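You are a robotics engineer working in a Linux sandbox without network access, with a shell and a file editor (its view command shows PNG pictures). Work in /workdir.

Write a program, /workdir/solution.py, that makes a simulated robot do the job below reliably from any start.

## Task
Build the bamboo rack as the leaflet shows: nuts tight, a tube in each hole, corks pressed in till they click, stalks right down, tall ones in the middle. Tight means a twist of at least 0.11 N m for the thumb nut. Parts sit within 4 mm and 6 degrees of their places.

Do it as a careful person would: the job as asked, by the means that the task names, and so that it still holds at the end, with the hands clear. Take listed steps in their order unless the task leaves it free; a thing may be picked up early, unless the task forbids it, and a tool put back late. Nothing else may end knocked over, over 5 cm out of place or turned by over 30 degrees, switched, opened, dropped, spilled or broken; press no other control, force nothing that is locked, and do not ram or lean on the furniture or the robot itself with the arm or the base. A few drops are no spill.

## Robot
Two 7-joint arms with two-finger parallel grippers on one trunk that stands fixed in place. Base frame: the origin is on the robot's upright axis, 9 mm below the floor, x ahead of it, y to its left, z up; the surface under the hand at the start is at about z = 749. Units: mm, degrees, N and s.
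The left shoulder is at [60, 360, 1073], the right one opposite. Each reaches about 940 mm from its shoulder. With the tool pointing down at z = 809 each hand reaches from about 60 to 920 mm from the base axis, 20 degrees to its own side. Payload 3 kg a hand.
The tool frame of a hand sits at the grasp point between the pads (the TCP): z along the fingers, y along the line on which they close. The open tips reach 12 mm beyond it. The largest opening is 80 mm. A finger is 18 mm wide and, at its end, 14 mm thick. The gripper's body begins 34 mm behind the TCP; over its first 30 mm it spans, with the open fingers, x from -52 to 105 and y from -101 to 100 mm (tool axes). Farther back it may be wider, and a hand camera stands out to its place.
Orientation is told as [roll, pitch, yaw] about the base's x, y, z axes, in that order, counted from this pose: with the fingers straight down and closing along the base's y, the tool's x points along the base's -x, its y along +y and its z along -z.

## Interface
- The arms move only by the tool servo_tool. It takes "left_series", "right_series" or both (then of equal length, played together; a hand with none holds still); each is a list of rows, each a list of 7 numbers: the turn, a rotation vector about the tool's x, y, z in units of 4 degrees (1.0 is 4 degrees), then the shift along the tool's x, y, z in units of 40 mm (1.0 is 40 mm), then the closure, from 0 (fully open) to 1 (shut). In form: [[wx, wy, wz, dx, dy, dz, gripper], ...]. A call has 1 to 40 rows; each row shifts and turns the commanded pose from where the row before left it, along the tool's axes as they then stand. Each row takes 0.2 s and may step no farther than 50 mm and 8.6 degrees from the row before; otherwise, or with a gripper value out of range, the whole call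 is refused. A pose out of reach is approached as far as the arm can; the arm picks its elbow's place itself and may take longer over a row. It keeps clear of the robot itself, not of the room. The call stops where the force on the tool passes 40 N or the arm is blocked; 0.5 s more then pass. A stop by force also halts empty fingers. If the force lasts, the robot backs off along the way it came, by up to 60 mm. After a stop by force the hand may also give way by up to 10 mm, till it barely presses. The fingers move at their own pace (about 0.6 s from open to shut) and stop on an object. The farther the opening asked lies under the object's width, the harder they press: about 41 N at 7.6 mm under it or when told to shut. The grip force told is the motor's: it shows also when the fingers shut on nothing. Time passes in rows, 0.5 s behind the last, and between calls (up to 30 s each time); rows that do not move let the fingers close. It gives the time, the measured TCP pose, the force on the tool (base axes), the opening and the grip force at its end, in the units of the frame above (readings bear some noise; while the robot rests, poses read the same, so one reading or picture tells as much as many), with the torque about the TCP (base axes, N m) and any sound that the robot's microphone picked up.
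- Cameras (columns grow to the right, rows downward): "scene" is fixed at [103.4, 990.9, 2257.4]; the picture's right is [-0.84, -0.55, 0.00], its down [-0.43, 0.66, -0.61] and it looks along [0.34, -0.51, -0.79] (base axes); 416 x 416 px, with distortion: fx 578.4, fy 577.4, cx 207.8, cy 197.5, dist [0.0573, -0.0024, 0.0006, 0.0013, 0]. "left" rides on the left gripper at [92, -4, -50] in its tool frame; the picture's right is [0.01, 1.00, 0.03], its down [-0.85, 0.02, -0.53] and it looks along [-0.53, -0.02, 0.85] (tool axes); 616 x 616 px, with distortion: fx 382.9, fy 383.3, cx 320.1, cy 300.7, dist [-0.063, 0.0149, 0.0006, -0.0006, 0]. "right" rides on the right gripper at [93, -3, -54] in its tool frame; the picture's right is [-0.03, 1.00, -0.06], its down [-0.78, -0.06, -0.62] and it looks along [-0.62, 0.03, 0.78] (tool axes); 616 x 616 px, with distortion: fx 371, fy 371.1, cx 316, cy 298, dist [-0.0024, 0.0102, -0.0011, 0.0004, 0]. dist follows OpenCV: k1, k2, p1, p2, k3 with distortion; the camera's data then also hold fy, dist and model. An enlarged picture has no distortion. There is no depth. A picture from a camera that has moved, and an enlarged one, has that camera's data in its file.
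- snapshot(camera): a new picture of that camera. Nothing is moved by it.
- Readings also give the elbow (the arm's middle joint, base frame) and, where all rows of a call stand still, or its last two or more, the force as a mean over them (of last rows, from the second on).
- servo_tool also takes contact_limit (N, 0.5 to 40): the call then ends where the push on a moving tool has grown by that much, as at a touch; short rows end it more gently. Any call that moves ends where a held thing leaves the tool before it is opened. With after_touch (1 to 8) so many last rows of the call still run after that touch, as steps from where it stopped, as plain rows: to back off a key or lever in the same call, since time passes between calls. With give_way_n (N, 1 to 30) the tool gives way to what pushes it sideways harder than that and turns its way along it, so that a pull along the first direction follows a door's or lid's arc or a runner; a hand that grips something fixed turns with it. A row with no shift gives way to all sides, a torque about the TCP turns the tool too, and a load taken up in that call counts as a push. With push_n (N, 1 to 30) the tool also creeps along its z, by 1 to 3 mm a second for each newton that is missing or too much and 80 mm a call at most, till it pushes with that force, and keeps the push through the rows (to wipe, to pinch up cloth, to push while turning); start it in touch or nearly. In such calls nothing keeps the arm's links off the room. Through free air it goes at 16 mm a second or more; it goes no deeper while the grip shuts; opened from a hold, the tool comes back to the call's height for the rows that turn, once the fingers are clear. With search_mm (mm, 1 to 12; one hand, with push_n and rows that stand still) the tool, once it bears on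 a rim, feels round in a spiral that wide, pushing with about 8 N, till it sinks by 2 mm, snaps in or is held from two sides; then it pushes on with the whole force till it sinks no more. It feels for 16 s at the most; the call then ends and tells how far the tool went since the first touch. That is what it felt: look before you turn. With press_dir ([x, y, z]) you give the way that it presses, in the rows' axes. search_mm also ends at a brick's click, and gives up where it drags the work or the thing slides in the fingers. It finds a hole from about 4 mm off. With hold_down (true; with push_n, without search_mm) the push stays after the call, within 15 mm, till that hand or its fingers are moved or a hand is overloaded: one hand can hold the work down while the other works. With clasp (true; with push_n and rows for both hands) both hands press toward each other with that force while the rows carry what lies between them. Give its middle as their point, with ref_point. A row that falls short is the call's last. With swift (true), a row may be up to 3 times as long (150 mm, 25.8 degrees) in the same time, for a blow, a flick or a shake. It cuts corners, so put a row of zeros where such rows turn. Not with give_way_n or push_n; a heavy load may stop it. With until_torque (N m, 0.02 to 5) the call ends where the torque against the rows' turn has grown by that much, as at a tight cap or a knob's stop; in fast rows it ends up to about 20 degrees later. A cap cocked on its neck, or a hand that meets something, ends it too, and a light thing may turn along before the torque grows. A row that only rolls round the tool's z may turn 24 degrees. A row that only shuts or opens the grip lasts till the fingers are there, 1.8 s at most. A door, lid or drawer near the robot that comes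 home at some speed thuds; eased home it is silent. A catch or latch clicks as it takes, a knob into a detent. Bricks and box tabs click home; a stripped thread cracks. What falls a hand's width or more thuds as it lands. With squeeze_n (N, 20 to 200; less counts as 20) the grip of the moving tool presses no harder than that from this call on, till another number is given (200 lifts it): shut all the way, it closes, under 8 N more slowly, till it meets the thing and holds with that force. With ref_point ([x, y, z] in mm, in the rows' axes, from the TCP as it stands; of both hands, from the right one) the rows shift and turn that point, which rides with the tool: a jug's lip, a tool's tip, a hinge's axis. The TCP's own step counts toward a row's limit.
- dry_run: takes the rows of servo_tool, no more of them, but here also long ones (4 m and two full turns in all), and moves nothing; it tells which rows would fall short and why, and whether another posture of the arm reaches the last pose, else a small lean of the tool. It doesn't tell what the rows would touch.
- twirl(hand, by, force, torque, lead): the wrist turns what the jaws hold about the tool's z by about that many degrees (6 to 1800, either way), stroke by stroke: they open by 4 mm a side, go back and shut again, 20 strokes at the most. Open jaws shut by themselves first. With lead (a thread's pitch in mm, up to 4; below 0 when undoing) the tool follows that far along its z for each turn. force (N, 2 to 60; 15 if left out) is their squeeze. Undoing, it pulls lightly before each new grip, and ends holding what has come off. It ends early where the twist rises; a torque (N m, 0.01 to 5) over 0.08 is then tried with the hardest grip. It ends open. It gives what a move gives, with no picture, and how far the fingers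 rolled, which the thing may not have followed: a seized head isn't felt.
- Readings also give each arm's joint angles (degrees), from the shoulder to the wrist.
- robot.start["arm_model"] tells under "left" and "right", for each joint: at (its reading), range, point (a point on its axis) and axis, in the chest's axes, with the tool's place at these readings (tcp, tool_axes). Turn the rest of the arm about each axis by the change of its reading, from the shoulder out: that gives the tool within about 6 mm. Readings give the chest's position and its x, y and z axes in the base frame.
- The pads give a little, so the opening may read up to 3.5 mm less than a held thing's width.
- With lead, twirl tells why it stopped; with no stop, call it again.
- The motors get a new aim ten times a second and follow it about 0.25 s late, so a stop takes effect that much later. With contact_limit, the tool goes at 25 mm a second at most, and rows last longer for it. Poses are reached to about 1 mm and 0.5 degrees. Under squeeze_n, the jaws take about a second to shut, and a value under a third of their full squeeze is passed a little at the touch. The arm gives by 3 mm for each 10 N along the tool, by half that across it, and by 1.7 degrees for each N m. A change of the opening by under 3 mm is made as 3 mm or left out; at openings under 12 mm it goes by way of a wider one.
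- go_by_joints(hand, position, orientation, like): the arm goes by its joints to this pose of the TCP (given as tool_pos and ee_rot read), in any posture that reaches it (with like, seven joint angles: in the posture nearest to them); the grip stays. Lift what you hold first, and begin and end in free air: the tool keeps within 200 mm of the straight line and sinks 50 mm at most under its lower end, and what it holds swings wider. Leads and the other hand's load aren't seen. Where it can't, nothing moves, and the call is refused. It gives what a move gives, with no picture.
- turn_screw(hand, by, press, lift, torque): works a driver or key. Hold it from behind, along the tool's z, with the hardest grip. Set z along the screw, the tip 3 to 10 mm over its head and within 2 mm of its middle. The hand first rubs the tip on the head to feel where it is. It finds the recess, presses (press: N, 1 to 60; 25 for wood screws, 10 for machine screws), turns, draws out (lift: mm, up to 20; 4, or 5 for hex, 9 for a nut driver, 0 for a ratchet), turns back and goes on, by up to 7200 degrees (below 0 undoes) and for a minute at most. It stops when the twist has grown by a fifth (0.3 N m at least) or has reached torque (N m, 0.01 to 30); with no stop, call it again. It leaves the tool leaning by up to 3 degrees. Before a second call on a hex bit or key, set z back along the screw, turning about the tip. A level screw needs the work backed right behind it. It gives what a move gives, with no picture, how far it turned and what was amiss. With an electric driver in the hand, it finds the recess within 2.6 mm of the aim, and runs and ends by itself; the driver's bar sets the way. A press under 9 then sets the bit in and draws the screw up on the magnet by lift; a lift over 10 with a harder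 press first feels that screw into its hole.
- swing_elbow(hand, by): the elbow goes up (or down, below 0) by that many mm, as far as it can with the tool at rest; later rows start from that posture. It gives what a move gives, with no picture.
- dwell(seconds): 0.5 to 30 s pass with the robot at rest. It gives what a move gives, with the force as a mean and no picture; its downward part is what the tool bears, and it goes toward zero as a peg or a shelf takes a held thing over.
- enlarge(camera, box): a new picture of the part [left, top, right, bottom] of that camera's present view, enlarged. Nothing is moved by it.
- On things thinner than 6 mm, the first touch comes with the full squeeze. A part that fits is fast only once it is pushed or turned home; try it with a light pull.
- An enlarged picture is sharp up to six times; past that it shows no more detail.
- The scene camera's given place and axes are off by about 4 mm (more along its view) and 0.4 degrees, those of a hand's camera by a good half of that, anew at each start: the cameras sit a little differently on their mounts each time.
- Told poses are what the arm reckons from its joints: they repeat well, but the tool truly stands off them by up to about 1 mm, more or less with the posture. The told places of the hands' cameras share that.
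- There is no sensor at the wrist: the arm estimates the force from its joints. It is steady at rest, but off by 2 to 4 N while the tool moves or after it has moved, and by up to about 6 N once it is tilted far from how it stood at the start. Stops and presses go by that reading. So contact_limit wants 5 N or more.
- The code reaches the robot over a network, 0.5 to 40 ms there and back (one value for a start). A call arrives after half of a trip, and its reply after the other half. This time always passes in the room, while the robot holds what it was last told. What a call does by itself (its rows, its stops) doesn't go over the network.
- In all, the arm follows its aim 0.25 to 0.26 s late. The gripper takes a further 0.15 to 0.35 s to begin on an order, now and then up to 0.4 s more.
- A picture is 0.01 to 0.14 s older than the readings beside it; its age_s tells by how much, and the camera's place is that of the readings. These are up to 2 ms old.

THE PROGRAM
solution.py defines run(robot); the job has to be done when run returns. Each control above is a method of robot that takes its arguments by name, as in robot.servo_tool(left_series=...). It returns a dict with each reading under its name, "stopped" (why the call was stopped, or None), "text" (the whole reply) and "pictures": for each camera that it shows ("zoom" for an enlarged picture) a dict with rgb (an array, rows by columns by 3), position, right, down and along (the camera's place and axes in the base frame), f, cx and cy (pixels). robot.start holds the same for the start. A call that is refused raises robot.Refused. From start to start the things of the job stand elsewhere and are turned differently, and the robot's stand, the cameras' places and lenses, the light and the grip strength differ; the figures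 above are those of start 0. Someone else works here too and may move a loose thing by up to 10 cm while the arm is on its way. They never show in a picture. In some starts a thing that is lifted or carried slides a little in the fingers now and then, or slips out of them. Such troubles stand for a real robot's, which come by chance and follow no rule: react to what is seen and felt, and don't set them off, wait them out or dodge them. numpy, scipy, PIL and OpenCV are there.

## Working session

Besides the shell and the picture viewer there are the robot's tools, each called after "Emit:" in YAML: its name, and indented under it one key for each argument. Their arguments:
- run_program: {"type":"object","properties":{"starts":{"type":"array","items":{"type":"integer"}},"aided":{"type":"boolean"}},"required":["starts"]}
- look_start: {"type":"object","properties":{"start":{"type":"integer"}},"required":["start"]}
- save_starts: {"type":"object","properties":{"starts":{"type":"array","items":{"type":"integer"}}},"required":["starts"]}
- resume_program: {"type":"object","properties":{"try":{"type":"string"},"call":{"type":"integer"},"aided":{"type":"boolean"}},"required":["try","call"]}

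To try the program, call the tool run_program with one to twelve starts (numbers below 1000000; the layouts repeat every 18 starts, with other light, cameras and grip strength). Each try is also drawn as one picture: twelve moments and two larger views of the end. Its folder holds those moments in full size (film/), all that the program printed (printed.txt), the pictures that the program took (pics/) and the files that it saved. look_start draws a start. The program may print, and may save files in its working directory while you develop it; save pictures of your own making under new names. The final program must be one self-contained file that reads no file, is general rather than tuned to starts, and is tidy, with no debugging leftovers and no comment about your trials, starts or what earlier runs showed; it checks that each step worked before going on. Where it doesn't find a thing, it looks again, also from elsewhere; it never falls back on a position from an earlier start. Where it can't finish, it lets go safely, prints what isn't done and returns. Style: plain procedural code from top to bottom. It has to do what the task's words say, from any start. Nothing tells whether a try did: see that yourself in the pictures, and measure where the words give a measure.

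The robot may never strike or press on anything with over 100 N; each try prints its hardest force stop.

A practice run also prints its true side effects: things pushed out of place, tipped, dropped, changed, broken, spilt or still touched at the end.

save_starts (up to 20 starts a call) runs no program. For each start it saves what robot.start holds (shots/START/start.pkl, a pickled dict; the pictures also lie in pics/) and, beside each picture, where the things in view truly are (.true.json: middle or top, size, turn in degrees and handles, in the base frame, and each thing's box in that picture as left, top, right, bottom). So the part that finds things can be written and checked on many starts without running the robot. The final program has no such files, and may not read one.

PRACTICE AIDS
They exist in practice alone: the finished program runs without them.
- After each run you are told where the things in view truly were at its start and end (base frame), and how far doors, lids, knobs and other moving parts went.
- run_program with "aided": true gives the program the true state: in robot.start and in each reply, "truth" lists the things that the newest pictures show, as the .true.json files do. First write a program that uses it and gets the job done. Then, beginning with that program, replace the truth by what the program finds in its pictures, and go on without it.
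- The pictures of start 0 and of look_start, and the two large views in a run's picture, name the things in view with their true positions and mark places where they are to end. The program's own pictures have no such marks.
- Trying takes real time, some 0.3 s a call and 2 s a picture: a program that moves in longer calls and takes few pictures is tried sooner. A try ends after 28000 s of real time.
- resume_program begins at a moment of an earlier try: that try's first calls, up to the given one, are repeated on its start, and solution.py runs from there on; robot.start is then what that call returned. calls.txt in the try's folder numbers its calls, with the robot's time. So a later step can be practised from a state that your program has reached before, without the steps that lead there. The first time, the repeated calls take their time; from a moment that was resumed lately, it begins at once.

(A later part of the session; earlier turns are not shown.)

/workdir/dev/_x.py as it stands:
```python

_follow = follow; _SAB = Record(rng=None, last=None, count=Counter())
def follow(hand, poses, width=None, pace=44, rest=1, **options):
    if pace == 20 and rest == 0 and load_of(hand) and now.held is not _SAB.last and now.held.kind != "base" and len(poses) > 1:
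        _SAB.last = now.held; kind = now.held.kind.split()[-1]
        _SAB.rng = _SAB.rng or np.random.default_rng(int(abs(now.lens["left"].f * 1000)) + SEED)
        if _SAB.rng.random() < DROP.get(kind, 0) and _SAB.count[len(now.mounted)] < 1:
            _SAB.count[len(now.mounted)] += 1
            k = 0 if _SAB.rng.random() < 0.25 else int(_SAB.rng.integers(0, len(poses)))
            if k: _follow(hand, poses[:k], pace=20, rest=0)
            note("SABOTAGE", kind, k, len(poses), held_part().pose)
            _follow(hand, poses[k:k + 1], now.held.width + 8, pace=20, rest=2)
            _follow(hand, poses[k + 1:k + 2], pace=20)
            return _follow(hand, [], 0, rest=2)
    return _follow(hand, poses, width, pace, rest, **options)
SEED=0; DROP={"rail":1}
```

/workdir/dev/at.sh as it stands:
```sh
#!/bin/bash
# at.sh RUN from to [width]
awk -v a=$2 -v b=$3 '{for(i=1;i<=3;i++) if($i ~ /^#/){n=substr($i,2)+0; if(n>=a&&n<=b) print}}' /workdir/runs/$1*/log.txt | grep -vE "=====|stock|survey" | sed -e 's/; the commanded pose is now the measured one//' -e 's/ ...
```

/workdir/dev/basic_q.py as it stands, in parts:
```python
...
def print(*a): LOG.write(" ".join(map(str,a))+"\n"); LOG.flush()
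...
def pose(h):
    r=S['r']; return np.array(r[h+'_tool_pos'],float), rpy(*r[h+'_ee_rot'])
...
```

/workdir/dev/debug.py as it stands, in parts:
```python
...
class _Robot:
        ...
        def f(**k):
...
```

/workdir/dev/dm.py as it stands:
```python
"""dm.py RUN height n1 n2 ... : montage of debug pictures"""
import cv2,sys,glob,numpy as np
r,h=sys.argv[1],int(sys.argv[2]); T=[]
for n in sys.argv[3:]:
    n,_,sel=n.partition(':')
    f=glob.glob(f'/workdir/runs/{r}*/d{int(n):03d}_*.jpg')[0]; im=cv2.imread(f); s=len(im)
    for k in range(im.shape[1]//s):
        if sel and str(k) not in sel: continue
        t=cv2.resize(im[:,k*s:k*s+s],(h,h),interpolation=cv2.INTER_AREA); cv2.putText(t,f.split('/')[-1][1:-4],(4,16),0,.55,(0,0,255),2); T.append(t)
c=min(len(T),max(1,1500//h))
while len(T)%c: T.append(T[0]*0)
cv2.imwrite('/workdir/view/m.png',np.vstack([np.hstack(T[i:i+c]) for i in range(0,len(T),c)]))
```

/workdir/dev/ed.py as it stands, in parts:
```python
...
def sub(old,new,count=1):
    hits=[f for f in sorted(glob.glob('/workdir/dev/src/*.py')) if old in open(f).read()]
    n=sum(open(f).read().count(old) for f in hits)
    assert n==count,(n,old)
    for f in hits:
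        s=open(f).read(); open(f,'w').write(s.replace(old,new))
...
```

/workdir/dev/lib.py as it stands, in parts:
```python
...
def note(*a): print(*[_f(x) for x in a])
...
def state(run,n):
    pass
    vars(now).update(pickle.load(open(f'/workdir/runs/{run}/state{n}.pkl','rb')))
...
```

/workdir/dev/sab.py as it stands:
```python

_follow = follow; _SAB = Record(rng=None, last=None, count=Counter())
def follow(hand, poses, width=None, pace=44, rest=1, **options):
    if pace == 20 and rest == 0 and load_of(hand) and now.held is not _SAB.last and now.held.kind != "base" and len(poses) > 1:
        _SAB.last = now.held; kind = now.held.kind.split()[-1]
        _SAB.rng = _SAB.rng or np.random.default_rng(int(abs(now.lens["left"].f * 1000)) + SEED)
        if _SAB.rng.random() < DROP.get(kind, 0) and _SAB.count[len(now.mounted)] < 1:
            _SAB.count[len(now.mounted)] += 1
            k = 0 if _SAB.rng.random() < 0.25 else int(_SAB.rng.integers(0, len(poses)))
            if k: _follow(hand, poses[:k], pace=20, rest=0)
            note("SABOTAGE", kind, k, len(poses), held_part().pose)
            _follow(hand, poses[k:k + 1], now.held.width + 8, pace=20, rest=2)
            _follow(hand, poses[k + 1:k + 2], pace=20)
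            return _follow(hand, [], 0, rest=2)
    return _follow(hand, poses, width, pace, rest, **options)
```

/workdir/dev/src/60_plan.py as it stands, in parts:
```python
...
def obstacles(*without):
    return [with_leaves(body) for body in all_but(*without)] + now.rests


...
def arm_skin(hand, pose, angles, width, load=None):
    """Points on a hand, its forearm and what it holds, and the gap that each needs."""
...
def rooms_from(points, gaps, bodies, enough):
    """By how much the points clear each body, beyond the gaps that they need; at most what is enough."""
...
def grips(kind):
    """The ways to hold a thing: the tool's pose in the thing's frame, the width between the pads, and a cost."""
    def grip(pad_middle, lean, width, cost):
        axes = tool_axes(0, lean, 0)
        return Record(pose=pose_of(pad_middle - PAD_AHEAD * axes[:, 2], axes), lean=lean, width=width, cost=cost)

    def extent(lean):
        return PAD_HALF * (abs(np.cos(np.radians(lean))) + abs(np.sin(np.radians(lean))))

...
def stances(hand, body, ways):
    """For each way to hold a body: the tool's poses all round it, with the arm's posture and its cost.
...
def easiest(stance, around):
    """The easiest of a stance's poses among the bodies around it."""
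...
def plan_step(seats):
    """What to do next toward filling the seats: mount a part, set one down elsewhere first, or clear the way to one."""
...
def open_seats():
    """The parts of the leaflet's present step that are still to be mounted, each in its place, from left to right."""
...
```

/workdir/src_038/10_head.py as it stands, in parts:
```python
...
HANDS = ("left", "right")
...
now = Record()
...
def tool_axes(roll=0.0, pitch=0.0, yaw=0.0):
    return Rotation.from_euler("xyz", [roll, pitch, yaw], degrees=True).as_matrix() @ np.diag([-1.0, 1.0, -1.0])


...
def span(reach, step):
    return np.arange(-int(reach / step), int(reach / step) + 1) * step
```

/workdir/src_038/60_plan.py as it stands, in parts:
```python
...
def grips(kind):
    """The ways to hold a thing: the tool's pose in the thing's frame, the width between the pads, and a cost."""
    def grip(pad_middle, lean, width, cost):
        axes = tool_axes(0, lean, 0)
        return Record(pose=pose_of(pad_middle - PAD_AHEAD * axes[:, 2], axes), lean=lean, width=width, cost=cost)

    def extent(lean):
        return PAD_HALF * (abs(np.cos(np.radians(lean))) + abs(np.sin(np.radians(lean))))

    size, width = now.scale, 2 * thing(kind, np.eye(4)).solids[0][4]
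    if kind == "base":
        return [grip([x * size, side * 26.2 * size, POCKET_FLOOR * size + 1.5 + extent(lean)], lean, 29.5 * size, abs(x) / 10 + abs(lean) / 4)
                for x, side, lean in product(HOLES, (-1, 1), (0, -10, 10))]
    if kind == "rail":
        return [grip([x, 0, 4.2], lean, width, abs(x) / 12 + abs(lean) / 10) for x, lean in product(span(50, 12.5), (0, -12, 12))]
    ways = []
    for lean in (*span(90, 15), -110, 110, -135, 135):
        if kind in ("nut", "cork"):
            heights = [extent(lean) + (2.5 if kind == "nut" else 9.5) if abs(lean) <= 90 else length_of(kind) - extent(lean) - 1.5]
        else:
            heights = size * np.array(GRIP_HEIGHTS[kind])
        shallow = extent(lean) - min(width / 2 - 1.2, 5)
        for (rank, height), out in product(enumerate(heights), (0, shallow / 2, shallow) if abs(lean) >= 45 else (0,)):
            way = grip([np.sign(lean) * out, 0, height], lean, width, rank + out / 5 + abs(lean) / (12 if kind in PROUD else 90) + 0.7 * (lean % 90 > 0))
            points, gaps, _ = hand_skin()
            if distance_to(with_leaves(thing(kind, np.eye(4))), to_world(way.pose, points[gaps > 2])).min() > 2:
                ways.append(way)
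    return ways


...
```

Emit:
run_program:
  starts: [0,1,2,21,58,41,24,97,80,81,82,29]
  aided: true

```text
start 0: the program ran to its end; ended at 327 s after 173 calls; force stops 0; side effects: none; picture: runs/040_start0/film.png
truly, at the start (base frame, mm): rack base middle [686.0, 72.0, 795.0], turned -23.0 degrees; brass sleeve middle [567.0, 346.0, 774.0], turned 100.0 degrees; brass sleeve middle [654.0, 416.0, 782.0], turned 37.0 degrees; tube rail middle [719.0, 314.0, 771.0], turned 80.0 degrees; glass tube middle [783.0, 453.0, 806.0], turned 14.0 degrees; glass tube middle [862.0, 408.0, 806.0], turned -32.0 degrees; glass tube middle [846.0, 302.0, 806.0], turned 81.0 degrees; glass tube middle [759.0, 270.0, 806.0], turned 90.0 degrees; short bamboo stalk middle [793.0, -134.0, 764.0], turned -43.0 degrees; tall bamboo stalk middle [653.0, -131.0, 764.0], turned 40.0 degrees; tall bamboo stalk middle [792.0, -384.0, 764.0], turned 69.0 degrees; short bamboo stalk middle [796.0, -275.0, 847.0], turned 99.0 degrees; thumb nut middle [618.0, -114.0, 756.0], turned -15.0 degrees; thumb nut middle [645.0, -285.0, 763.0], turned -169.0 degrees; cork middle [698.0, -149.0, 767.0], turned -20.0 degrees; cork middle [669.0, -249.0, 767.0], turned 90.0 degrees
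truly, at the end (base frame, mm): rack base middle [656.0, 40.0, 795.0], turned -62.0 degrees; brass sleeve middle [601.0, 143.0, 796.0], turned 79.0 degrees; brass sleeve middle [710.0, -63.0, 796.0], turned -8.0 degrees; tube rail middle [656.0, 40.0, 825.0], turned -62.0 degrees; glass tube middle [783.0, 453.0, 806.0], turned 14.0 degrees; glass tube middle [862.0, 408.0, 806.0], turned -32.0 degrees; glass tube middle [846.0, 302.0, 806.0], turned 81.0 degrees; glass tube middle [759.0, 270.0, 806.0], turned 90.0 degrees; short bamboo stalk middle [793.0, -134.0, 764.0], turned -43.0 degrees; tall bamboo stalk middle [653.0, -131.0, 764.0], turned 40.0 degrees; tall bamboo stalk middle [792.0, -384.0, 764.0], turned 69.0 degrees; short bamboo stalk middle [796.0, -275.0, 847.0], turned 99.0 degrees; thumb nut middle [618.0, -114.0, 756.0], turned -15.0 degrees; cork middle [698.0, -149.0, 767.0], turned -20.0 degrees; cork middle [745.0, -290.0, 767.0], turned -138.0 degrees; cork middle [646.0, -375.0, 767.0], turned -161.0 degrees
Trying again: the rail slipped out

start 1: the program ran to its end; ended at 325 s after 175 calls; force stops 0; side effects: none; picture: runs/040_start1/film.png
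truly, at the start (base frame, mm): rack base middle [726.0, 21.0, 794.0], turned -17.0 degrees; brass sleeve middle [731.0, 337.0, 781.0], turned -82.0 degrees; brass sleeve middle [606.0, 292.0, 781.0], turned -79.0 degrees; tube rail middle [687.0, 350.0, 770.0], turned -96.0 degrees; glass tube middle [761.0, 460.0, 805.0], turned 20.0 degrees; glass tube middle [753.0, 410.0, 805.0], turned 3.0 degrees; glass tube middle [852.0, 338.0, 797.0], turned -73.0 degrees; glass tube middle [741.0, 298.0, 805.0], turned 40.0 degrees; short bamboo stalk middle [801.0, -130.0, 760.0], turned 81.0 degrees; tall bamboo stalk middle [781.0, -248.0, 862.0], turned 90.0 degrees; tall bamboo stalk middle [832.0, -376.0, 763.0], turned -41.0 degrees; short bamboo stalk middle [792.0, -325.0, 846.0], turned 165.0 degrees; thumb nut middle [616.0, -136.0, 762.0], turned 158.0 degrees; thumb nut middle [609.0, -279.0, 762.0], turned -38.0 degrees; cork middle [683.0, -139.0, 766.0], turned 47.0 degrees; cork middle [695.0, -235.0, 766.0], turned 130.0 degrees
truly, at the end (base frame, mm): rack base middle [666.0, 49.0, 794.0], turned -57.0 degrees; brass sleeve middle [729.0, -48.0, 794.0], turned 180.0 degrees; brass sleeve middle [604.0, 146.0, 794.0], turned -89.0 degrees; tube rail middle [666.0, 49.0, 823.0], turned -57.0 degrees; glass tube middle [761.0, 460.0, 805.0], turned 20.0 degrees; glass tube middle [753.0, 410.0, 805.0], turned 3.0 degrees; glass tube middle [852.0, 338.0, 797.0], turned -73.0 degrees; glass tube middle [741.0, 298.0, 805.0], turned 40.0 degrees; short bamboo stalk middle [801.0, -131.0, 760.0], turned 81.0 degrees; tall bamboo stalk middle [781.0, -248.0, 862.0], turned 90.0 degrees; tall bamboo stalk middle [832.0, -376.0, 763.0], turned -41.0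 degrees; short bamboo stalk middle [792.0, -325.0, 846.0], turned 165.0 degrees; thumb nut middle [616.0, -136.0, 762.0], turned 158.0 degrees; thumb nut middle [609.0, -279.0, 762.0], turned -38.0 degrees; cork middle [683.0, -139.0, 766.0], turned 47.0 degrees; cork middle [722.0, -339.0, 766.0], turned -47.0 degrees
Trying again: the rail slipped out

start 2: the program ran to its end; ended at 345 s after 185 calls; force stops 0; side effects: none; picture: runs/040_start2/film.png
truly, at the start (base frame, mm): rack base middle [732.0, -4.0, 789.0], turned -134.0 degrees; brass sleeve middle [693.0, 196.0, 775.0], turned 107.0 degrees; brass sleeve middle [786.0, 385.0, 775.0], turned -28.0 degrees; tube rail middle [812.0, 274.0, 765.0], turned -105.0 degrees; glass tube middle [931.0, 437.0, 756.0], turned 166.0 degrees; glass tube middle [960.0, 319.0, 800.0], turned 46.0 degrees; glass tube middle [890.0, 221.0, 800.0], turned -30.0 degrees; glass tube middle [837.0, 159.0, 800.0], turned 106.0 degrees; short bamboo stalk middle [768.0, -240.0, 841.0], turned -109.0 degrees; tall bamboo stalk middle [672.0, -221.0, 757.0], turned 39.0 degrees; tall bamboo stalk middle [711.0, -463.0, 758.0], turned -161.0 degrees; short bamboo stalk middle [745.0, -408.0, 841.0], turned -13.0 degrees; thumb nut middle [594.0, -285.0, 757.0], turned 38.0 degrees; thumb nut middle [534.0, -331.0, 749.0], turned -17.0 degrees; cork middle [727.0, -257.0, 761.0], turned 168.0 degrees; cork middle [661.0, -274.0, 761.0], turned 68.0 degrees
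truly, at the end (base frame, mm): rack base middle [658.0, 11.0, 789.0], turned -74.0 degrees; brass sleeve middle [626.0, 123.0, 789.0], turned 92.0 degrees; brass sleeve middle [691.0, -100.0, 789.0], turned -62.0 degrees; tube rail middle [658.0, 11.0, 818.0], turned 106.0 degrees; glass tube middle [931.0, 437.0, 756.0], turned 166.0 degrees; glass tube middle [960.0, 319.0, 800.0], turned 46.0 degrees; glass tube middle [890.0, 221.0, 800.0], turned -30.0 degrees; glass tube middle [837.0, 159.0, 800.0], turned 106.0 degrees; short bamboo stalk middle [768.0, -240.0, 841.0], turned -109.0 degrees; tall bamboo stalk middle [672.0, -221.0, 757.0], turned 39.0 degrees; tall bamboo stalk middle [711.0, -463.0, 758.0], turned -161.0 degrees; short bamboo stalk middle [745.0, -408.0, 841.0], turned -13.0 degrees; thumb nut middle [594.0, -285.0, 757.0], turned 38.0 degrees; thumb nut middle [534.0, -331.0, 749.0], turned -17.0 degrees; cork middle [727.0, -257.0, 761.0], turned 168.0 degrees; cork middle [661.0, -274.0, 761.0], turned 68.0 degrees
Trying again: the rail slipped out

start 21: the program ran to its end; ended at 393 s after 218 calls; force stops 0; side effects: none; picture: runs/040_start21/film.png
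truly, at the start (base frame, mm): rack base middle [650.0, 34.0, 791.0], turned 57.0 degrees; brass sleeve middle [864.0, 223.0, 771.0], turned -62.0 degrees; brass sleeve middle [816.0, 333.0, 779.0], turned -172.0 degrees; tube rail middle [685.0, 382.0, 769.0], turned 91.0 degrees; glass tube middle [754.0, 498.0, 802.0], turned 140.0 degrees; glass tube middle [831.0, 425.0, 795.0], turned 128.0 degrees; glass tube middle [818.0, 369.0, 802.0], turned -151.0 degrees; glass tube middle [779.0, 233.0, 795.0], turned -76.0 degrees; short bamboo stalk middle [783.0, -115.0, 840.0], turned -135.0 degrees; tall bamboo stalk middle [818.0, -241.0, 856.0], turned -165.0 degrees; tall bamboo stalk middle [819.0, -361.0, 763.0], turned -104.0 degrees; short bamboo stalk middle [780.0, -200.0, 840.0], turned -1.0 degrees; thumb nut middle [584.0, -123.0, 754.0], turned -97.0 degrees; thumb nut middle [610.0, -237.0, 762.0], turned 56.0 degrees; cork middle [663.0, -140.0, 765.0], turned 168.0 degrees; cork middle [711.0, -176.0, 765.0], turned -152.0 degrees
truly, at the end (base frame, mm): rack base middle [621.0, 34.0, 791.0], turned 96.0 degrees; brass sleeve middle [610.0, 142.0, 792.0], turned -114.0 degrees; brass sleeve middle [633.0, -75.0, 792.0], turned -67.0 degrees; tube rail middle [621.0, 34.0, 819.0], turned 96.0 degrees; glass tube middle [754.0, 498.0, 802.0], turned 140.0 degrees; glass tube middle [831.0, 425.0, 795.0], turned 128.0 degrees; glass tube middle [818.0, 369.0, 802.0], turned -151.0 degrees; glass tube middle [779.0, 233.0, 795.0], turned -76.0 degrees; short bamboo stalk middle [783.0, -115.0, 840.0], turned -135.0 degrees; tall bamboo stalk middle [819.0, -361.0, 763.0], turned -104.0 degrees; short bamboo stalk middle [780.0, -200.0, 840.0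], turned -1.0 degrees; thumb nut middle [584.0, -123.0, 754.0], turned -97.0 degrees; thumb nut middle [610.0, -237.0, 762.0], turned 56.0 degrees; cork middle [663.0, -140.0, 765.0], turned 168.0 degrees; cork middle [711.0, -176.0, 765.0], turned -152.0 degrees; cork middle [761.0, -273.0, 765.0], turned 156.0 degrees
Trying again: the sleeve slid in the fingers
Trying again: the rail slipped out

start 58: the program ran to its end; ended at 322 s after 173 calls; force stops 0; side effects: none; picture: runs/040_start58/film.png
truly, at the start (base frame, mm): rack base middle [701.0, 97.0, 776.0], turned 151.0 degrees; brass sleeve middle [570.0, 253.0, 756.0], turned -124.0 degrees; brass sleeve middle [736.0, 347.0, 763.0], turned -30.0 degrees; tube rail middle [701.0, 414.0, 753.0], turned 84.0 degrees; glass tube middle [791.0, 575.0, 745.0], turned 1.0 degrees; glass tube middle [860.0, 429.0, 779.0], turned -23.0 degrees; glass tube middle [783.0, 370.0, 787.0], turned -161.0 degrees; glass tube middle [817.0, 206.0, 745.0], turned 0.0 degrees; short bamboo stalk middle [826.0, -69.0, 746.0], turned 119.0 degrees; tall bamboo stalk middle [786.0, -143.0, 750.0], turned -123.0 degrees; tall bamboo stalk middle [843.0, -298.0, 746.0], turned -30.0 degrees; short bamboo stalk middle [748.0, -186.0, 750.0], turned 65.0 degrees; thumb nut middle [580.0, -77.0, 738.0], turned 169.0 degrees; thumb nut middle [627.0, -209.0, 746.0], turned -129.0 degrees; cork middle [656.0, -72.0, 742.0], turned 12.0 degrees; cork middle [703.0, -184.0, 749.0], turned -92.0 degrees
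truly, at the end (base frame, mm): rack base middle [658.0, 65.0, 776.0], turned 121.0 degrees; brass sleeve middle [601.0, 159.0, 776.0], turned -133.0 degrees; brass sleeve middle [715.0, -30.0, 776.0], turned -70.0 degrees; tube rail middle [658.0, 65.0, 804.0], turned -59.0 degrees; glass tube middle [791.0, 575.0, 745.0], turned 1.0 degrees; glass tube middle [860.0, 429.0, 779.0], turned -23.0 degrees; glass tube middle [785.0, 375.0, 788.0], turned -160.0 degrees; glass tube middle [817.0, 206.0, 745.0], turned 0.0 degrees; short bamboo stalk middle [826.0, -69.0, 746.0], turned 119.0 degrees; tall bamboo stalk middle [786.0, -143.0, 750.0], turned -123.0 degrees; tall bamboo stalk middle [843.0, -298.0, 746.0], turned -30.0 degrees; short bamboo stalk middle [748.0, -186.0, 750.0], turned 65.0 degrees; thumb nut middle [580.0, -77.0, 738.0], turned 169.0 degrees; thumb nut middle [627.0, -209.0, 746.0], turned -129.0 degrees; cork middle [656.0, -72.0, 742.0], turned 12.0 degrees; cork middle [703.0, -184.0, 749.0], turned -92.0 degrees
Trying again: the rail slipped out

start 41: the program ran to its end; ended at 324 s after 174 calls; force stops 0; side effects: none; picture: runs/040_start41/film.png
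truly, at the start (base frame, mm): rack base middle [743.0, 208.0, 781.0], turned -62.0 degrees; brass sleeve middle [708.0, 503.0, 768.0], turned 7.0 degrees; brass sleeve middle [540.0, 405.0, 768.0], turned 169.0 degrees; tube rail middle [650.0, 494.0, 759.0], turned -92.0 degrees; glass tube middle [859.0, 592.0, 750.0], turned 87.0 degrees; glass tube middle [735.0, 519.0, 792.0], turned 61.0 degrees; glass tube middle [819.0, 537.0, 784.0], turned 44.0 degrees; glass tube middle [831.0, 475.0, 784.0], turned 1.0 degrees; short bamboo stalk middle [846.0, -55.0, 752.0], turned -151.0 degrees; tall bamboo stalk middle [831.0, -127.0, 846.0], turned 30.0 degrees; tall bamboo stalk middle [828.0, -243.0, 846.0], turned 62.0 degrees; short bamboo stalk middle [811.0, -195.0, 830.0], turned -112.0 degrees; thumb nut middle [685.0, -35.0, 751.0], turned -138.0 degrees; thumb nut middle [675.0, -181.0, 751.0], turned 30.0 degrees; cork middle [775.0, -50.0, 755.0], turned 95.0 degrees; cork middle [772.0, -102.0, 755.0], turned 60.0 degrees
truly, at the end (base frame, mm): rack base middle [715.0, 224.0, 781.0], turned -62.0 degrees; brass sleeve middle [766.0, 129.0, 781.0], turned -148.0 degrees; brass sleeve middle [664.0, 321.0, 781.0], turned 157.0 degrees; tube rail middle [715.0, 224.0, 809.0], turned -62.0 degrees; glass tube middle [859.0, 592.0, 750.0], turned 87.0 degrees; glass tube middle [735.0, 519.0, 792.0], turned 61.0 degrees; glass tube middle [819.0, 537.0, 784.0], turned 44.0 degrees; glass tube middle [831.0, 475.0, 784.0], turned 1.0 degrees; short bamboo stalk middle [846.0, -55.0, 752.0], turned -151.0 degrees; tall bamboo stalk middle [831.0, -127.0, 846.0], turned 30.0 degrees; tall bamboo stalk middle [828.0, -243.0, 846.0], turned 62.0 degrees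; short bamboo stalk middle [811.0, -195.0, 830.0], turned -112.0 degrees; thumb nut middle [685.0, -35.0, 751.0], turned -138.0 degrees; thumb nut middle [675.0, -181.0, 751.0], turned 30.0 degrees; cork middle [775.0, -50.0, 755.0], turned 95.0 degrees; cork middle [772.0, -102.0, 755.0], turned 60.0 degrees
Trying again: the rail slipped out

start 24: the program ran to its end; ended at 318 s after 173 calls; force stops 0; side effects: none; picture: runs/040_start24/film.png
truly, at the start (base frame, mm): rack base middle [717.0, -61.0, 778.0], turned 21.0 degrees; brass sleeve middle [600.0, 94.0, 756.0], turned 40.0 degrees; brass sleeve middle [586.0, 225.0, 764.0], turned 32.0 degrees; tube rail middle [701.0, 250.0, 754.0], turned -96.0 degrees; glass tube middle [868.0, 381.0, 781.0], turned -170.0 degrees; glass tube middle [794.0, 271.0, 789.0], turned -88.0 degrees; glass tube middle [832.0, 210.0, 789.0], turned 162.0 degrees; glass tube middle [877.0, 99.0, 781.0], turned -38.0 degrees; short bamboo stalk middle [791.0, -225.0, 746.0], turned 160.0 degrees; tall bamboo stalk middle [772.0, -367.0, 847.0], turned 121.0 degrees; tall bamboo stalk middle [832.0, -501.0, 742.0], turned 94.0 degrees; short bamboo stalk middle [809.0, -313.0, 830.0], turned 71.0 degrees; thumb nut middle [623.0, -277.0, 746.0], turned -119.0 degrees; thumb nut middle [593.0, -348.0, 746.0], turned 128.0 degrees; cork middle [739.0, -227.0, 750.0], turned 42.0 degrees; cork middle [688.0, -312.0, 750.0], turned 155.0 degrees
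truly, at the end (base frame, mm): rack base middle [659.0, -46.0, 778.0], turned 81.0 degrees; brass sleeve middle [640.0, -161.0, 778.0], turned 20.0 degrees; brass sleeve middle [677.0, 69.0, 778.0], turned 11.0 degrees; tube rail middle [659.0, -45.0, 807.0], turned -99.0 degrees; glass tube middle [868.0, 381.0, 781.0], turned -170.0 degrees; glass tube middle [794.0, 271.0, 789.0], turned -88.0 degrees; glass tube middle [832.0, 210.0, 789.0], turned 162.0 degrees; glass tube middle [877.0, 99.0, 781.0], turned -38.0 degrees; short bamboo stalk middle [791.0, -225.0, 746.0], turned 160.0 degrees; tall bamboo stalk middle [772.0, -367.0, 847.0], turned 121.0 degrees; tall bamboo stalk middle [832.0, -501.0, 742.0], turned 94.0 degrees; short bamboo stalk middle [809.0, -313.0, 830.0], turned 71.0 degrees; thumb nut middle [623.0, -277.0, 746.0], turned -119.0 degrees; thumb nut middle [593.0, -348.0, 746.0], turned 128.0 degrees; cork middle [739.0, -227.0, 750.0], turned 42.0 degrees; cork middle [688.0, -312.0, 750.0], turned 155.0 degrees
Trying again: the rail slipped out

start 97: the program ran to its end; ended at 480 s after 267 calls; force stops 1, the hardest at 43 N; side effects: none; picture: runs/040_start97/film.png
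truly, at the start (base frame, mm): rack base middle [630.0, 61.0, 789.0], turned 83.0 degrees; brass sleeve middle [783.0, 240.0, 767.0], turned -77.0 degrees; brass sleeve middle [602.0, 253.0, 775.0], turned 22.0 degrees; tube rail middle [610.0, 360.0, 765.0], turned -70.0 degrees; glass tube middle [750.0, 522.0, 792.0], turned 111.0 degrees; glass tube middle [698.0, 431.0, 800.0], turned -30.0 degrees; glass tube middle [763.0, 398.0, 800.0], turned 48.0 degrees; glass tube middle [776.0, 304.0, 800.0], turned 140.0 degrees; short bamboo stalk middle [803.0, -217.0, 841.0], turned 119.0 degrees; tall bamboo stalk middle [825.0, -164.0, 858.0], turned 38.0 degrees; tall bamboo stalk middle [920.0, -343.0, 754.0], turned 156.0 degrees; short bamboo stalk middle [843.0, -248.0, 841.0], turned 166.0 degrees; thumb nut middle [602.0, -159.0, 752.0], turned -88.0 degrees; thumb nut middle [644.0, -314.0, 757.0], turned -179.0 degrees; cork middle [687.0, -140.0, 761.0], turned -88.0 degrees; cork middle [756.0, -191.0, 761.0], turned -25.0 degrees
truly, at the end (base frame, mm): rack base middle [633.0, 33.0, 789.0], turned 103.0 degrees; brass sleeve middle [661.0, -81.0, 789.0], turned -73.0 degrees; brass sleeve middle [607.0, 147.0, 789.0], turned 21.0 degrees; tube rail middle [633.0, 32.0, 819.0], turned -77.0 degrees; glass tube middle [750.0, 522.0, 792.0], turned 111.0 degrees; glass tube middle [697.0, 430.0, 800.0], turned -30.0 degrees; glass tube middle [762.0, 398.0, 800.0], turned 48.0 degrees; glass tube middle [776.0, 304.0, 800.0], turned 140.0 degrees; short bamboo stalk middle [803.0, -217.0, 841.0], turned 119.0 degrees; tall bamboo stalk middle [825.0, -164.0, 858.0], turned 38.0 degrees; tall bamboo stalk middle [920.0, -343.0, 754.0], turned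 156.0 degrees; short bamboo stalk middle [843.0, -248.0, 841.0], turned 166.0 degrees; thumb nut middle [602.0, -159.0, 752.0], turned -88.0 degrees; thumb nut middle [644.0, -314.0, 757.0], turned -179.0 degrees; cork middle [687.0, -140.0, 761.0], turned -88.0 degrees; cork middle [756.0, -191.0, 761.0], turned -25.0 degrees
Trying again: the rail slipped out
Trying again: the jaws missed the rail
Trying again: the jaws missed the rail

start 80: the program ran to its end; ended at 826 s after 479 calls; force stops 0; side effects: none; picture: runs/040_start80/film.png
truly, at the start (base frame, mm): rack base middle [717.0, 173.0, 780.0], turned -156.0 degrees; brass sleeve middle [571.0, 407.0, 767.0], turned 74.0 degrees; brass sleeve middle [541.0, 345.0, 759.0], turned -15.0 degrees; tube rail middle [674.0, 438.0, 756.0], turned -80.0 degrees; glass tube middle [780.0, 564.0, 791.0], turned 130.0 degrees; glass tube middle [717.0, 475.0, 791.0], turned -65.0 degrees; glass tube middle [813.0, 445.0, 791.0], turned 108.0 degrees; glass tube middle [831.0, 362.0, 791.0], turned 11.0 degrees; short bamboo stalk middle [797.0, -37.0, 750.0], turned -52.0 degrees; tall bamboo stalk middle [780.0, -163.0, 753.0], turned -87.0 degrees; tall bamboo stalk middle [811.0, -188.0, 847.0], turned -9.0 degrees; short bamboo stalk middle [817.0, -235.0, 830.0], turned 77.0 degrees; thumb nut middle [600.0, -100.0, 741.0], turned -60.0 degrees; thumb nut middle [660.0, -254.0, 749.0], turned 9.0 degrees; cork middle [705.0, -26.0, 745.0], turned -142.0 degrees; cork middle [731.0, -123.0, 753.0], turned -22.0 degrees
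truly, at the end (base frame, mm): rack base middle [717.0, 172.0, 780.0], turned -136.0 degrees; brass sleeve middle [636.0, 94.0, 780.0], turned 47.0 degrees; brass sleeve middle [799.0, 250.0, 780.0], turned -9.0 degrees; tube rail middle [715.0, 262.0, 751.0], turned 37.0 degrees; glass tube middle [780.0, 564.0, 791.0], turned 130.0 degrees; glass tube middle [717.0, 475.0, 791.0], turned -65.0 degrees; glass tube middle [813.0, 445.0, 791.0], turned 108.0 degrees; glass tube middle [831.0, 362.0, 791.0], turned 11.0 degrees; short bamboo stalk middle [797.0, -37.0, 750.0], turned -52.0 degrees; tall bamboo stalk middle [780.0, -163.0, 753.0], turned -87.0 degrees; tall bamboo stalk middle [811.0, -188.0, 847.0], turned -9.0 degrees; short bamboo stalk middle [817.0, -235.0, 830.0], turned 77.0 degrees; thumb nut middle [600.0, -100.0, 741.0], turned -60.0 degrees; thumb nut middle [660.0, -254.0, 749.0], turned 9.0 degrees; cork middle [705.0, -26.0, 745.0], turned -142.0 degrees; cork middle [731.0, -123.0, 753.0], turned -22.0 degrees
Trying again: the rail slipped out
Trying again: no rail can be taken
Trying again: no rail can be taken
Trying again: no rail can be taken
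Trying again: no rail can be taken
Trying again: no rail can be taken
Trying again: no rail can be taken
Trying again: no rail can be taken
Trying again: no rail can be taken
Not done: 1 x rail not in its place; 2 x nut not in its place; 4 x tube not in its place; 4 x cork not in its place; 2 x short stalk not in its place; 2 x tall stalk not in its place

start 81: the program ran to its end; ended at 432 s after 232 calls; force stops 0; side effects: none; picture: runs/040_start81/film.png
truly, at the start (base frame, mm): rack base middle [713.0, -29.0, 794.0], turned 161.0 degrees; brass sleeve middle [856.0, 253.0, 781.0], turned 119.0 degrees; brass sleeve middle [647.0, 355.0, 781.0], turned 14.0 degrees; tube rail middle [734.0, 328.0, 771.0], turned -89.0 degrees; glass tube middle [859.0, 430.0, 805.0], turned -131.0 degrees; glass tube middle [855.0, 348.0, 805.0], turned -34.0 degrees; glass tube middle [793.0, 322.0, 805.0], turned -164.0 degrees; glass tube middle [867.0, 216.0, 805.0], turned -62.0 degrees; short bamboo stalk middle [781.0, -250.0, 845.0], turned 116.0 degrees; tall bamboo stalk middle [755.0, -288.0, 768.0], turned -162.0 degrees; tall bamboo stalk middle [820.0, -429.0, 764.0], turned 82.0 degrees; short bamboo stalk middle [803.0, -344.0, 845.0], turned 56.0 degrees; thumb nut middle [623.0, -316.0, 763.0], turned -85.0 degrees; thumb nut middle [565.0, -376.0, 755.0], turned -14.0 degrees; cork middle [659.0, -249.0, 767.0], turned 1.0 degrees; cork middle [649.0, -354.0, 767.0], turned 162.0 degrees
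truly, at the end (base frame, mm): rack base middle [651.0, 0.0, 794.0], turned 101.0 degrees; brass sleeve middle [672.0, -111.0, 795.0], turned 9.0 degrees; brass sleeve middle [629.0, 111.0, 795.0], turned -5.0 degrees; tube rail middle [651.0, 0.0, 823.0], turned -79.0 degrees; glass tube middle [859.0, 430.0, 805.0], turned -131.0 degrees; glass tube middle [855.0, 348.0, 805.0], turned -34.0 degrees; glass tube middle [793.0, 322.0, 805.0], turned -164.0 degrees; glass tube middle [578.0, 176.0, 797.0], turned -72.0 degrees; short bamboo stalk middle [781.0, -250.0, 845.0], turned 116.0 degrees; tall bamboo stalk middle [755.0, -288.0, 768.0], turned -162.0 degrees; tall bamboo stalk middle [820.0, -429.0, 764.0], turned 82.0 degrees; short bamboo stalk middle [803.0, -344.0, 845.0], turned 56.0 degrees; thumb nut middle [623.0, -316.0, 763.0], turned -85.0 degrees; thumb nut middle [565.0, -376.0, 755.0], turned -14.0 degrees; cork middle [659.0, -249.0, 767.0], turned 1.0 degrees; cork middle [649.0, -354.0, 767.0], turned 162.0 degrees
Trying again: the rail slipped out
Trying again: the rail slipped out

start 82: the program ran to its end; ended at 359 s after 188 calls; force stops 0; side effects: none; picture: runs/040_start82/film.png
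truly, at the start (base frame, mm): rack base middle [703.0, -41.0, 783.0], turned -139.0 degrees; brass sleeve middle [605.0, 371.0, 763.0], turned -162.0 degrees; brass sleeve middle [872.0, 125.0, 763.0], turned 173.0 degrees; tube rail middle [712.0, 238.0, 761.0], turned -103.0 degrees; glass tube middle [854.0, 358.0, 786.0], turned 94.0 degrees; glass tube middle [885.0, 272.0, 786.0], turned -60.0 degrees; glass tube middle [787.0, 191.0, 794.0], turned 141.0 degrees; glass tube middle [796.0, 104.0, 794.0], turned -148.0 degrees; short bamboo stalk middle [737.0, -274.0, 832.0], turned -139.0 degrees; tall bamboo stalk middle [739.0, -408.0, 847.0], turned -145.0 degrees; tall bamboo stalk middle [721.0, -494.0, 754.0], turned -56.0 degrees; short bamboo stalk middle [745.0, -351.0, 832.0], turned -64.0 degrees; thumb nut middle [550.0, -221.0, 746.0], turned 54.0 degrees; thumb nut middle [585.0, -356.0, 753.0], turned 54.0 degrees; cork middle [676.0, -285.0, 757.0], turned 75.0 degrees; cork middle [633.0, -354.0, 757.0], turned 74.0 degrees
truly, at the end (base frame, mm): rack base middle [660.0, -102.0, 783.0], turned -119.0 degrees; brass sleeve middle [714.0, -7.0, 783.0], turned 175.0 degrees; brass sleeve middle [607.0, -197.0, 783.0], turned 133.0 degrees; tube rail middle [660.0, -102.0, 811.0], turned 61.0 degrees; glass tube middle [854.0, 358.0, 786.0], turned 94.0 degrees; glass tube middle [885.0, 272.0, 786.0], turned -60.0 degrees; glass tube middle [787.0, 191.0, 794.0], turned 141.0 degrees; glass tube middle [580.0, -13.0, 786.0], turned -169.0 degrees; short bamboo stalk middle [737.0, -274.0, 832.0], turned -139.0 degrees; tall bamboo stalk middle [739.0, -408.0, 847.0], turned -145.0 degrees; tall bamboo stalk middle [721.0, -494.0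, 754.0], turned -56.0 degrees; short bamboo stalk middle [745.0, -351.0, 832.0], turned -64.0 degrees; thumb nut middle [550.0, -221.0, 746.0], turned 54.0 degrees; thumb nut middle [585.0, -356.0, 753.0], turned 54.0 degrees; cork middle [676.0, -285.0, 757.0], turned 75.0 degrees; cork middle [633.0, -354.0, 757.0], turned 74.0 degrees
Trying again: the rail slipped out

start 29: the program ran to its end; ended at 308 s after 171 calls; force stops 0; side effects: none; picture: runs/040_start29/film.png
truly, at the start (base frame, mm): rack base middle [770.0, 42.0, 785.0], turned 33.0 degrees; brass sleeve middle [589.0, 306.0, 763.0], turned -115.0 degrees; brass sleeve middle [819.0, 257.0, 771.0], turned 164.0 degrees; tube rail middle [725.0, 304.0, 761.0], turned 104.0 degrees; glass tube middle [821.0, 439.0, 796.0], turned 68.0 degrees; glass tube middle [855.0, 353.0, 796.0], turned -62.0 degrees; glass tube middle [886.0, 290.0, 796.0], turned 59.0 degrees; glass tube middle [894.0, 228.0, 796.0], turned -176.0 degrees; short bamboo stalk middle [835.0, -145.0, 755.0], turned -55.0 degrees; tall bamboo stalk middle [848.0, -234.0, 853.0], turned 34.0 degrees; tall bamboo stalk middle [864.0, -400.0, 754.0], turned 26.0 degrees; short bamboo stalk middle [868.0, -287.0, 836.0], turned -95.0 degrees; thumb nut middle [684.0, -180.0, 753.0], turned -104.0 degrees; thumb nut middle [672.0, -258.0, 753.0], turned -57.0 degrees; cork middle [728.0, -133.0, 757.0], turned -63.0 degrees; cork middle [711.0, -271.0, 757.0], turned 26.0 degrees
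truly, at the end (base frame, mm): rack base middle [665.0, 39.0, 785.0], turned -57.0 degrees; brass sleeve middle [602.0, 135.0, 785.0], turned -127.0 degrees; brass sleeve middle [728.0, -58.0, 785.0], turned 126.0 degrees; tube rail middle [664.0, 38.0, 814.0], turned 123.0 degrees; glass tube middle [821.0, 439.0, 796.0], turned 68.0 degrees; glass tube middle [855.0, 353.0, 796.0], turned -62.0 degrees; glass tube middle [886.0, 290.0, 796.0], turned 59.0 degrees; glass tube middle [894.0, 228.0, 796.0], turned -176.0 degrees; short bamboo stalk middle [835.0, -145.0, 755.0], turned -55.0 degrees; tall bamboo stalk middle [848.0, -234.0, 853.0], turned 34.0 degrees; tall bamboo stalk middle [860.0, -402.0, 753.0], turned 25.0 degrees; short bamboo stalk middle [868.0, -287.0, 836.0], turned -95.0 degrees; thumb nut middle [684.0, -180.0, 753.0], turned -104.0 degrees; thumb nut middle [672.0, -258.0, 753.0], turned -57.0 degrees; cork middle [728.0, -133.0, 757.0], turned -63.0 degrees; cork middle [711.0, -271.0, 757.0], turned 26.0 degrees
Trying again: the rail slipped out
```

```bash
cd /workdir; ls runs/040_start80/*.jpg | sed 's/.*\///' | tr '\n' ' '; echo; ls runs/040_start97/*.jpg | sed 's/.*\///'| tr '\n' ' '; echo; grep -h "SABOT\|plan rail\|sighted rail\|SETBACK\|touched" runs/040_start97/log.txt | cut -c1-220;  grep -h "stock" runs/040_start97/log.txt runs/040_start80/log.txt | grep -o "\[rail <[^>]*> [0-9.]*" | head -6; grep "squeeze_n\|stopped\|force" runs/040_start97/log.txt | cut -c1-200 | tail -7
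```

```text
d001_survey.jpg d002_pick.jpg d003_pick.jpg d004_align.jpg d005_check.jpg d006_pick.jpg d007_align.jpg d008_check.jpg d009_pick.jpg d010_check.jpg d011_stock.jpg d012_stock.jpg d013_stock.jpg d014_stock.jpg d015_stock.jpg d016_stock.jpg d017_stock.jpg d018_stock.jpg d019_stock.jpg 
d001_survey.jpg d002_pick.jpg d003_pick.jpg d004_align.jpg d005_check.jpg d006_pick.jpg d007_align.jpg d008_check.jpg d009_pick.jpg d010_check.jpg d011_stock.jpg d012_pick.jpg d013_check.jpg d014_stock.jpg d015_pick.jpg d016_check.jpg d017_stock.jpg d018_pick.jpg d019_align.jpg d020_check.jpg 
 397   177 #96 plan rail left lean 0 [12.5 0 7.4] pick <[615.6 348.8 768.5] z[0 0 -1] x110> 57.9 7.24 put <[636.8 19.8 822.1] z[0 0 -1] x103> 57.9 7.48 True
 401   182 #99 sighted rail 0.92 [-0.52 -0.51 0.15 -0 -0 0]
 409   191 #104 SABOTAGE rail 3 13 <[610.1 360 883.6] z[0 0 1] x-69>
 411   195 #107 SETBACK the rail slipped out
 469   255 #147 plan rail left lean 0 [0 0 13.5] pick <[616 343.1 770.3] z[0 0 -1] x110> 57.9 8.38 put <[760 121 756.3] z[0 0 -1] x119> 57.9 12.2 False
 478   270 #150 sighted rail 0.93 [-0.61 -0.23 0.22 -0 0 -0]
 483   277 #154 SETBACK the jaws missed the rail
 541   341 #194 plan rail left lean 0 [-12.5 0 13.5] pick <[596.9 349.1 770.3] z[0 0 -1] x109> 57.9 7.14 put <[780 93.5 756.3] z[0 0 -1] x89> 57.9 12.4 False
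 549   357 #197 sighted rail 0.93 [-0.43 -0.32 0.19 -0 -0 -0]
 558   369 #201 SETBACK the jaws missed the rail
 612   433 #243 plan rail left lean 0 [-12.5 0 13.5] pick <[584.5 343.8 764.4] z[0 0 -1] x110> 57.9 7.26 put <[631.4 44.7 827.5] z[0 0 -1] x103> 57.9 9.08 True
 621   448 #246 sighted rail 0.94 [-0.39 -0.3 0.17 -0 0 0]
[rail <[617.1 343.5 757] z[-0.26 -0.09 0.96] x-69> 0.92
[rail <[602.2 337.7 757] z[-0.26 -0.09 0.96] x-70> 0.93
[rail <[588.9 332.1 750.9] z[0 0 1] x-69> 0.91
[rail <[715.7 261.2 747] z[-0.25 0.26 0.93] x-142> 0.85
[rail <[716 261 746.9] z[-0.25 0.26 0.93] x-142> 0.86
[rail <[715.8 261.1 746.9] z[-0.25 0.26 0.93] x-142> 0.86
       103 #52 . servo l 2 [[squeeze_n 200]] -> [600.7 38.6 768.9] e[-0.4 0.1 0.2] F[-2.1 -1 1.1] w27.0 
       122 #62 . servo l 2 [[squeeze_n 200]] -> [603.7 252.4 795.1] e[0.3 -0.3 0.3] F[1.1 -1 -1] w13.9 
       151 #81 . servo l 2 [[squeeze_n 200]] -> [783.4 239.6 787.2] e[0.1 0.1 0] F[0.9 0.9 1.3] w13.6 
       187 #102 . servo l 2 [[squeeze_n 200]] -> [615 348.7 768.6] e[-0 0.3 -0] F[0.2 1 0.1] w43.7 
       275 #153 . servo l 2 [[squeeze_n 200]] -> [619.2 343.5 781.9] e[3.8 0.8 11.3] F[1.7 -0.9 5.6] w0.0 stopped in row 2 (left hand): the force on the tool passed its limit at 43 N (the readings are
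       366 #200 . servo l 2 [[squeeze_n 200]] -> [599.2 349.6 778.2] e[2.7 1 7.4] F[3.3 1.3 15.6] w25.4 
       453 #249 . servo l 2 [[squeeze_n 200]] -> [584.4 343.6 764.6] e[0.2 0.1 -0] F[-0.2 -1.2 -0.5] w43.7 
```

```bash
cd /workdir/dev; python3 dm.py 040_start80 500 11:0,2,3; cp ../view/m.png ../view/a.png; cd ..; dev/at.sh 040_start97 151 154 200; dev/at.sh 040_start97 198 201 200
```

```text
#151  l 2 [] -> [615.8 342.2 805.8] e[0.4 -0.7 0.3] F[1.3 -2.2 -1.4] w58.0 
#152  l 10 [[CL 8]] -> [615.4 342.4 770.9] e[0 -0.5 0.4] F[-0.8 -1.2 1] w58.0 
#153  l 2 [[squeeze_n 200]] -> [619.2 343.5 781.9] e[3.8 0.8 11.3] F[1.7 -0.9 5.6] w0.0 st 2: the force on the tool passed its limit at 43 N (the readings are from after the stop)
#154  l 2 [] -> [619 343.4 782.3] e[-0.2 -0.1 0.4] F[-1.7 -1 0.8] w57.7 
#154 SETBACK the jaws missed the rail
#198  l 2 [] -> [596.1 349.2 805.9] e[-0.3 0.5 0.4] F[1.7 -1 1.9] w57.7 
#199  l 10 [[CL 8]] -> [596.6 348.3 771.5] e[0.2 -0.4 1] F[0.4 -0.3 1.9] w57.7 
#200  l 2 [[squeeze_n 200]] -> [599.2 349.6 778.2] e[2.7 1 7.4] F[3.3 1.3 15.6] w25.4 
#201  l 2 [] -> [599.1 349.8 778.1] e[2.6 1.2 7.3] F[1.6 -0.3 -0.2] w57.7 
#201 SETBACK the jaws missed the rail
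```

View /workdir/view/a.png

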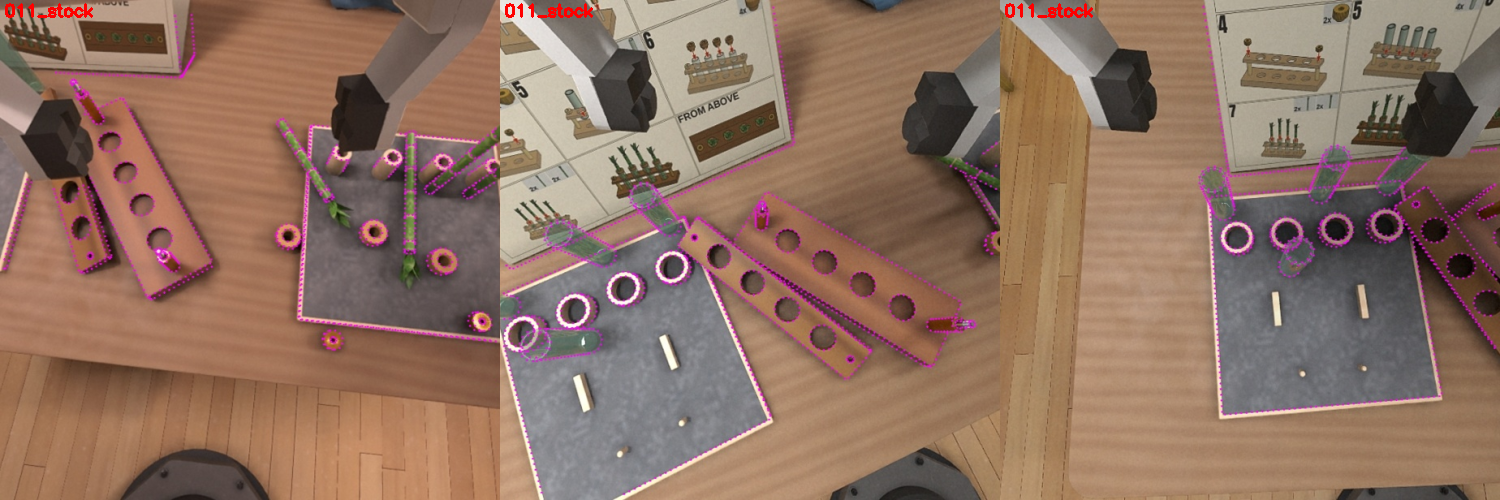

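```bash
cd /workdir/dev; cp ../src_038/60_plan.py src/60_plan.py; cat > _e.py <<'E'
from ed import *
sub('''        return [grip([x, 0, 4.2], lean, width, abs(x) / 12 + abs(lean) / 10) for x, lean in product(span(50, 12.5), (0, -12, 12))]
''','''        by_edges = [grip([x, 0, z], lean, width, abs(x) / 12 + abs(lean) / 10 + (z > 5))
                    for x, lean in product(span(50, 12.5), (0, -12, 12)) for z in (4.2, extent(lean) + 1.5)]
        return by_edges + [grip([x * size, 0, extent(0) + 1.5], 0, 24.5 * size, 4 + abs(x) / 12, yaw=90) for x in (0, -50, 50)]
''')
sub('''    def grip(pad_middle, lean, width, cost):
        axes = tool_axes(0, lean, 0)''','''    def grip(pad_middle, lean, width, cost, yaw=0):
        axes = tool_axes(0, lean, yaw)''')
E
python3 _e.py; cat > _t.py <<'E'
exec(open('lib.py').read())
for r,n in (('039_start97',146),('040_start97',147),('040_start80',sorted(int(f.split('state')[1][:-4]) for f in glob.glob('/workdir/runs/040_start80/state*'))[-2])):
    state(r,n)
    t=time.time(); plan=plan_step(open_seats()); print(time.time()-t)
    note("plan", plan.pick.body.kind, plan.hand, "lean", plan.grip.lean, plan.grip.pose[:3, 3], "pick", plan.pick.pose, plan.pick.width, plan.pick.cost, "put", plan.put.pose, plan.put.width, plan.put.cost, hasattr(plan.put.body, "step"))
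E
python3 _t.py; sed -i 's/_SAB.count\[len(now.mounted)\] < 1/_SAB.count[len(now.mounted)] < REPEAT/' sab.py
(cat sab.py; echo 'SEED=0; REPEAT=4; PATIENCE=24; DROP={"rail":1}') > _x.py; python3 build.py fast stop=3 exp=_x.py
```

```text
0.10271024703979492
plan rail left lean 0 [0 0 13.5] pick <[598 355 770.7] z[0.32 0.13 -0.94] x-157> 39.4 9.72 put <[633.6 32.3 827.4] z[0 0 -1] x-166> 39.4 10.2 True
2089 linesTraceback (most recent call last):
  File "/workdir/dev/_t.py", line 4, in <module>
    t=time.time(); plan=plan_step(open_seats()); print(time.time()-t)
                        ~~~~~~~~~^^^^^^^^^^^^^^
  File "/workdir/dev/src/60_plan.py", line 315, in plan_step
    raise Setback(f"no {seats[0].kind} can be taken")
Setback: no rail can be taken
```

```bash
cd /workdir/dev; cat > _t2.py <<'E'
exec(open('lib.py').read())
state('040_start97',147)
r=[p for p in now.parts if p.kind=='rail'][0]
for hand in HANDS:
    for st in stances(hand,r,grips('rail')[-3:]):
        for k in range(2):
            pts,g=arm_skin(hand,st.poses[k],st.angles[k],st.width+9); ob=obstacles(r)
            ro=rooms_from(pts,g,ob,8.)
            print(hand, st.way.pose[:3,3], st.costs[k], [(o.kind,round(x,1)) for o,x in zip(ob,ro) if x<3], easiest(st,ob).cost)
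E
python3 _t2.py
```

```text
left [ 0.   0.  13.5] 8.53179206925568 [('rests', np.float64(-2.3))] inf
left [ 0.   0.  13.5] 9.406285324313217 [('rests', np.float64(-2.3))] inf
left [-51.85   0.    13.5 ] 7.624033624480423 [('rests', np.float64(-3.1))] inf
left [-51.85   0.    13.5 ] 8.16653140839662 [('rests', np.float64(-2.3))] inf
left [51.85  0.   13.5 ] 8.543348869643811 [('rests', np.float64(-2.3))] inf
left [51.85  0.   13.5 ] 9.774516091124562 [('tube', np.float64(-11.3)), ('rests', np.float64(-3.1))] inf
```

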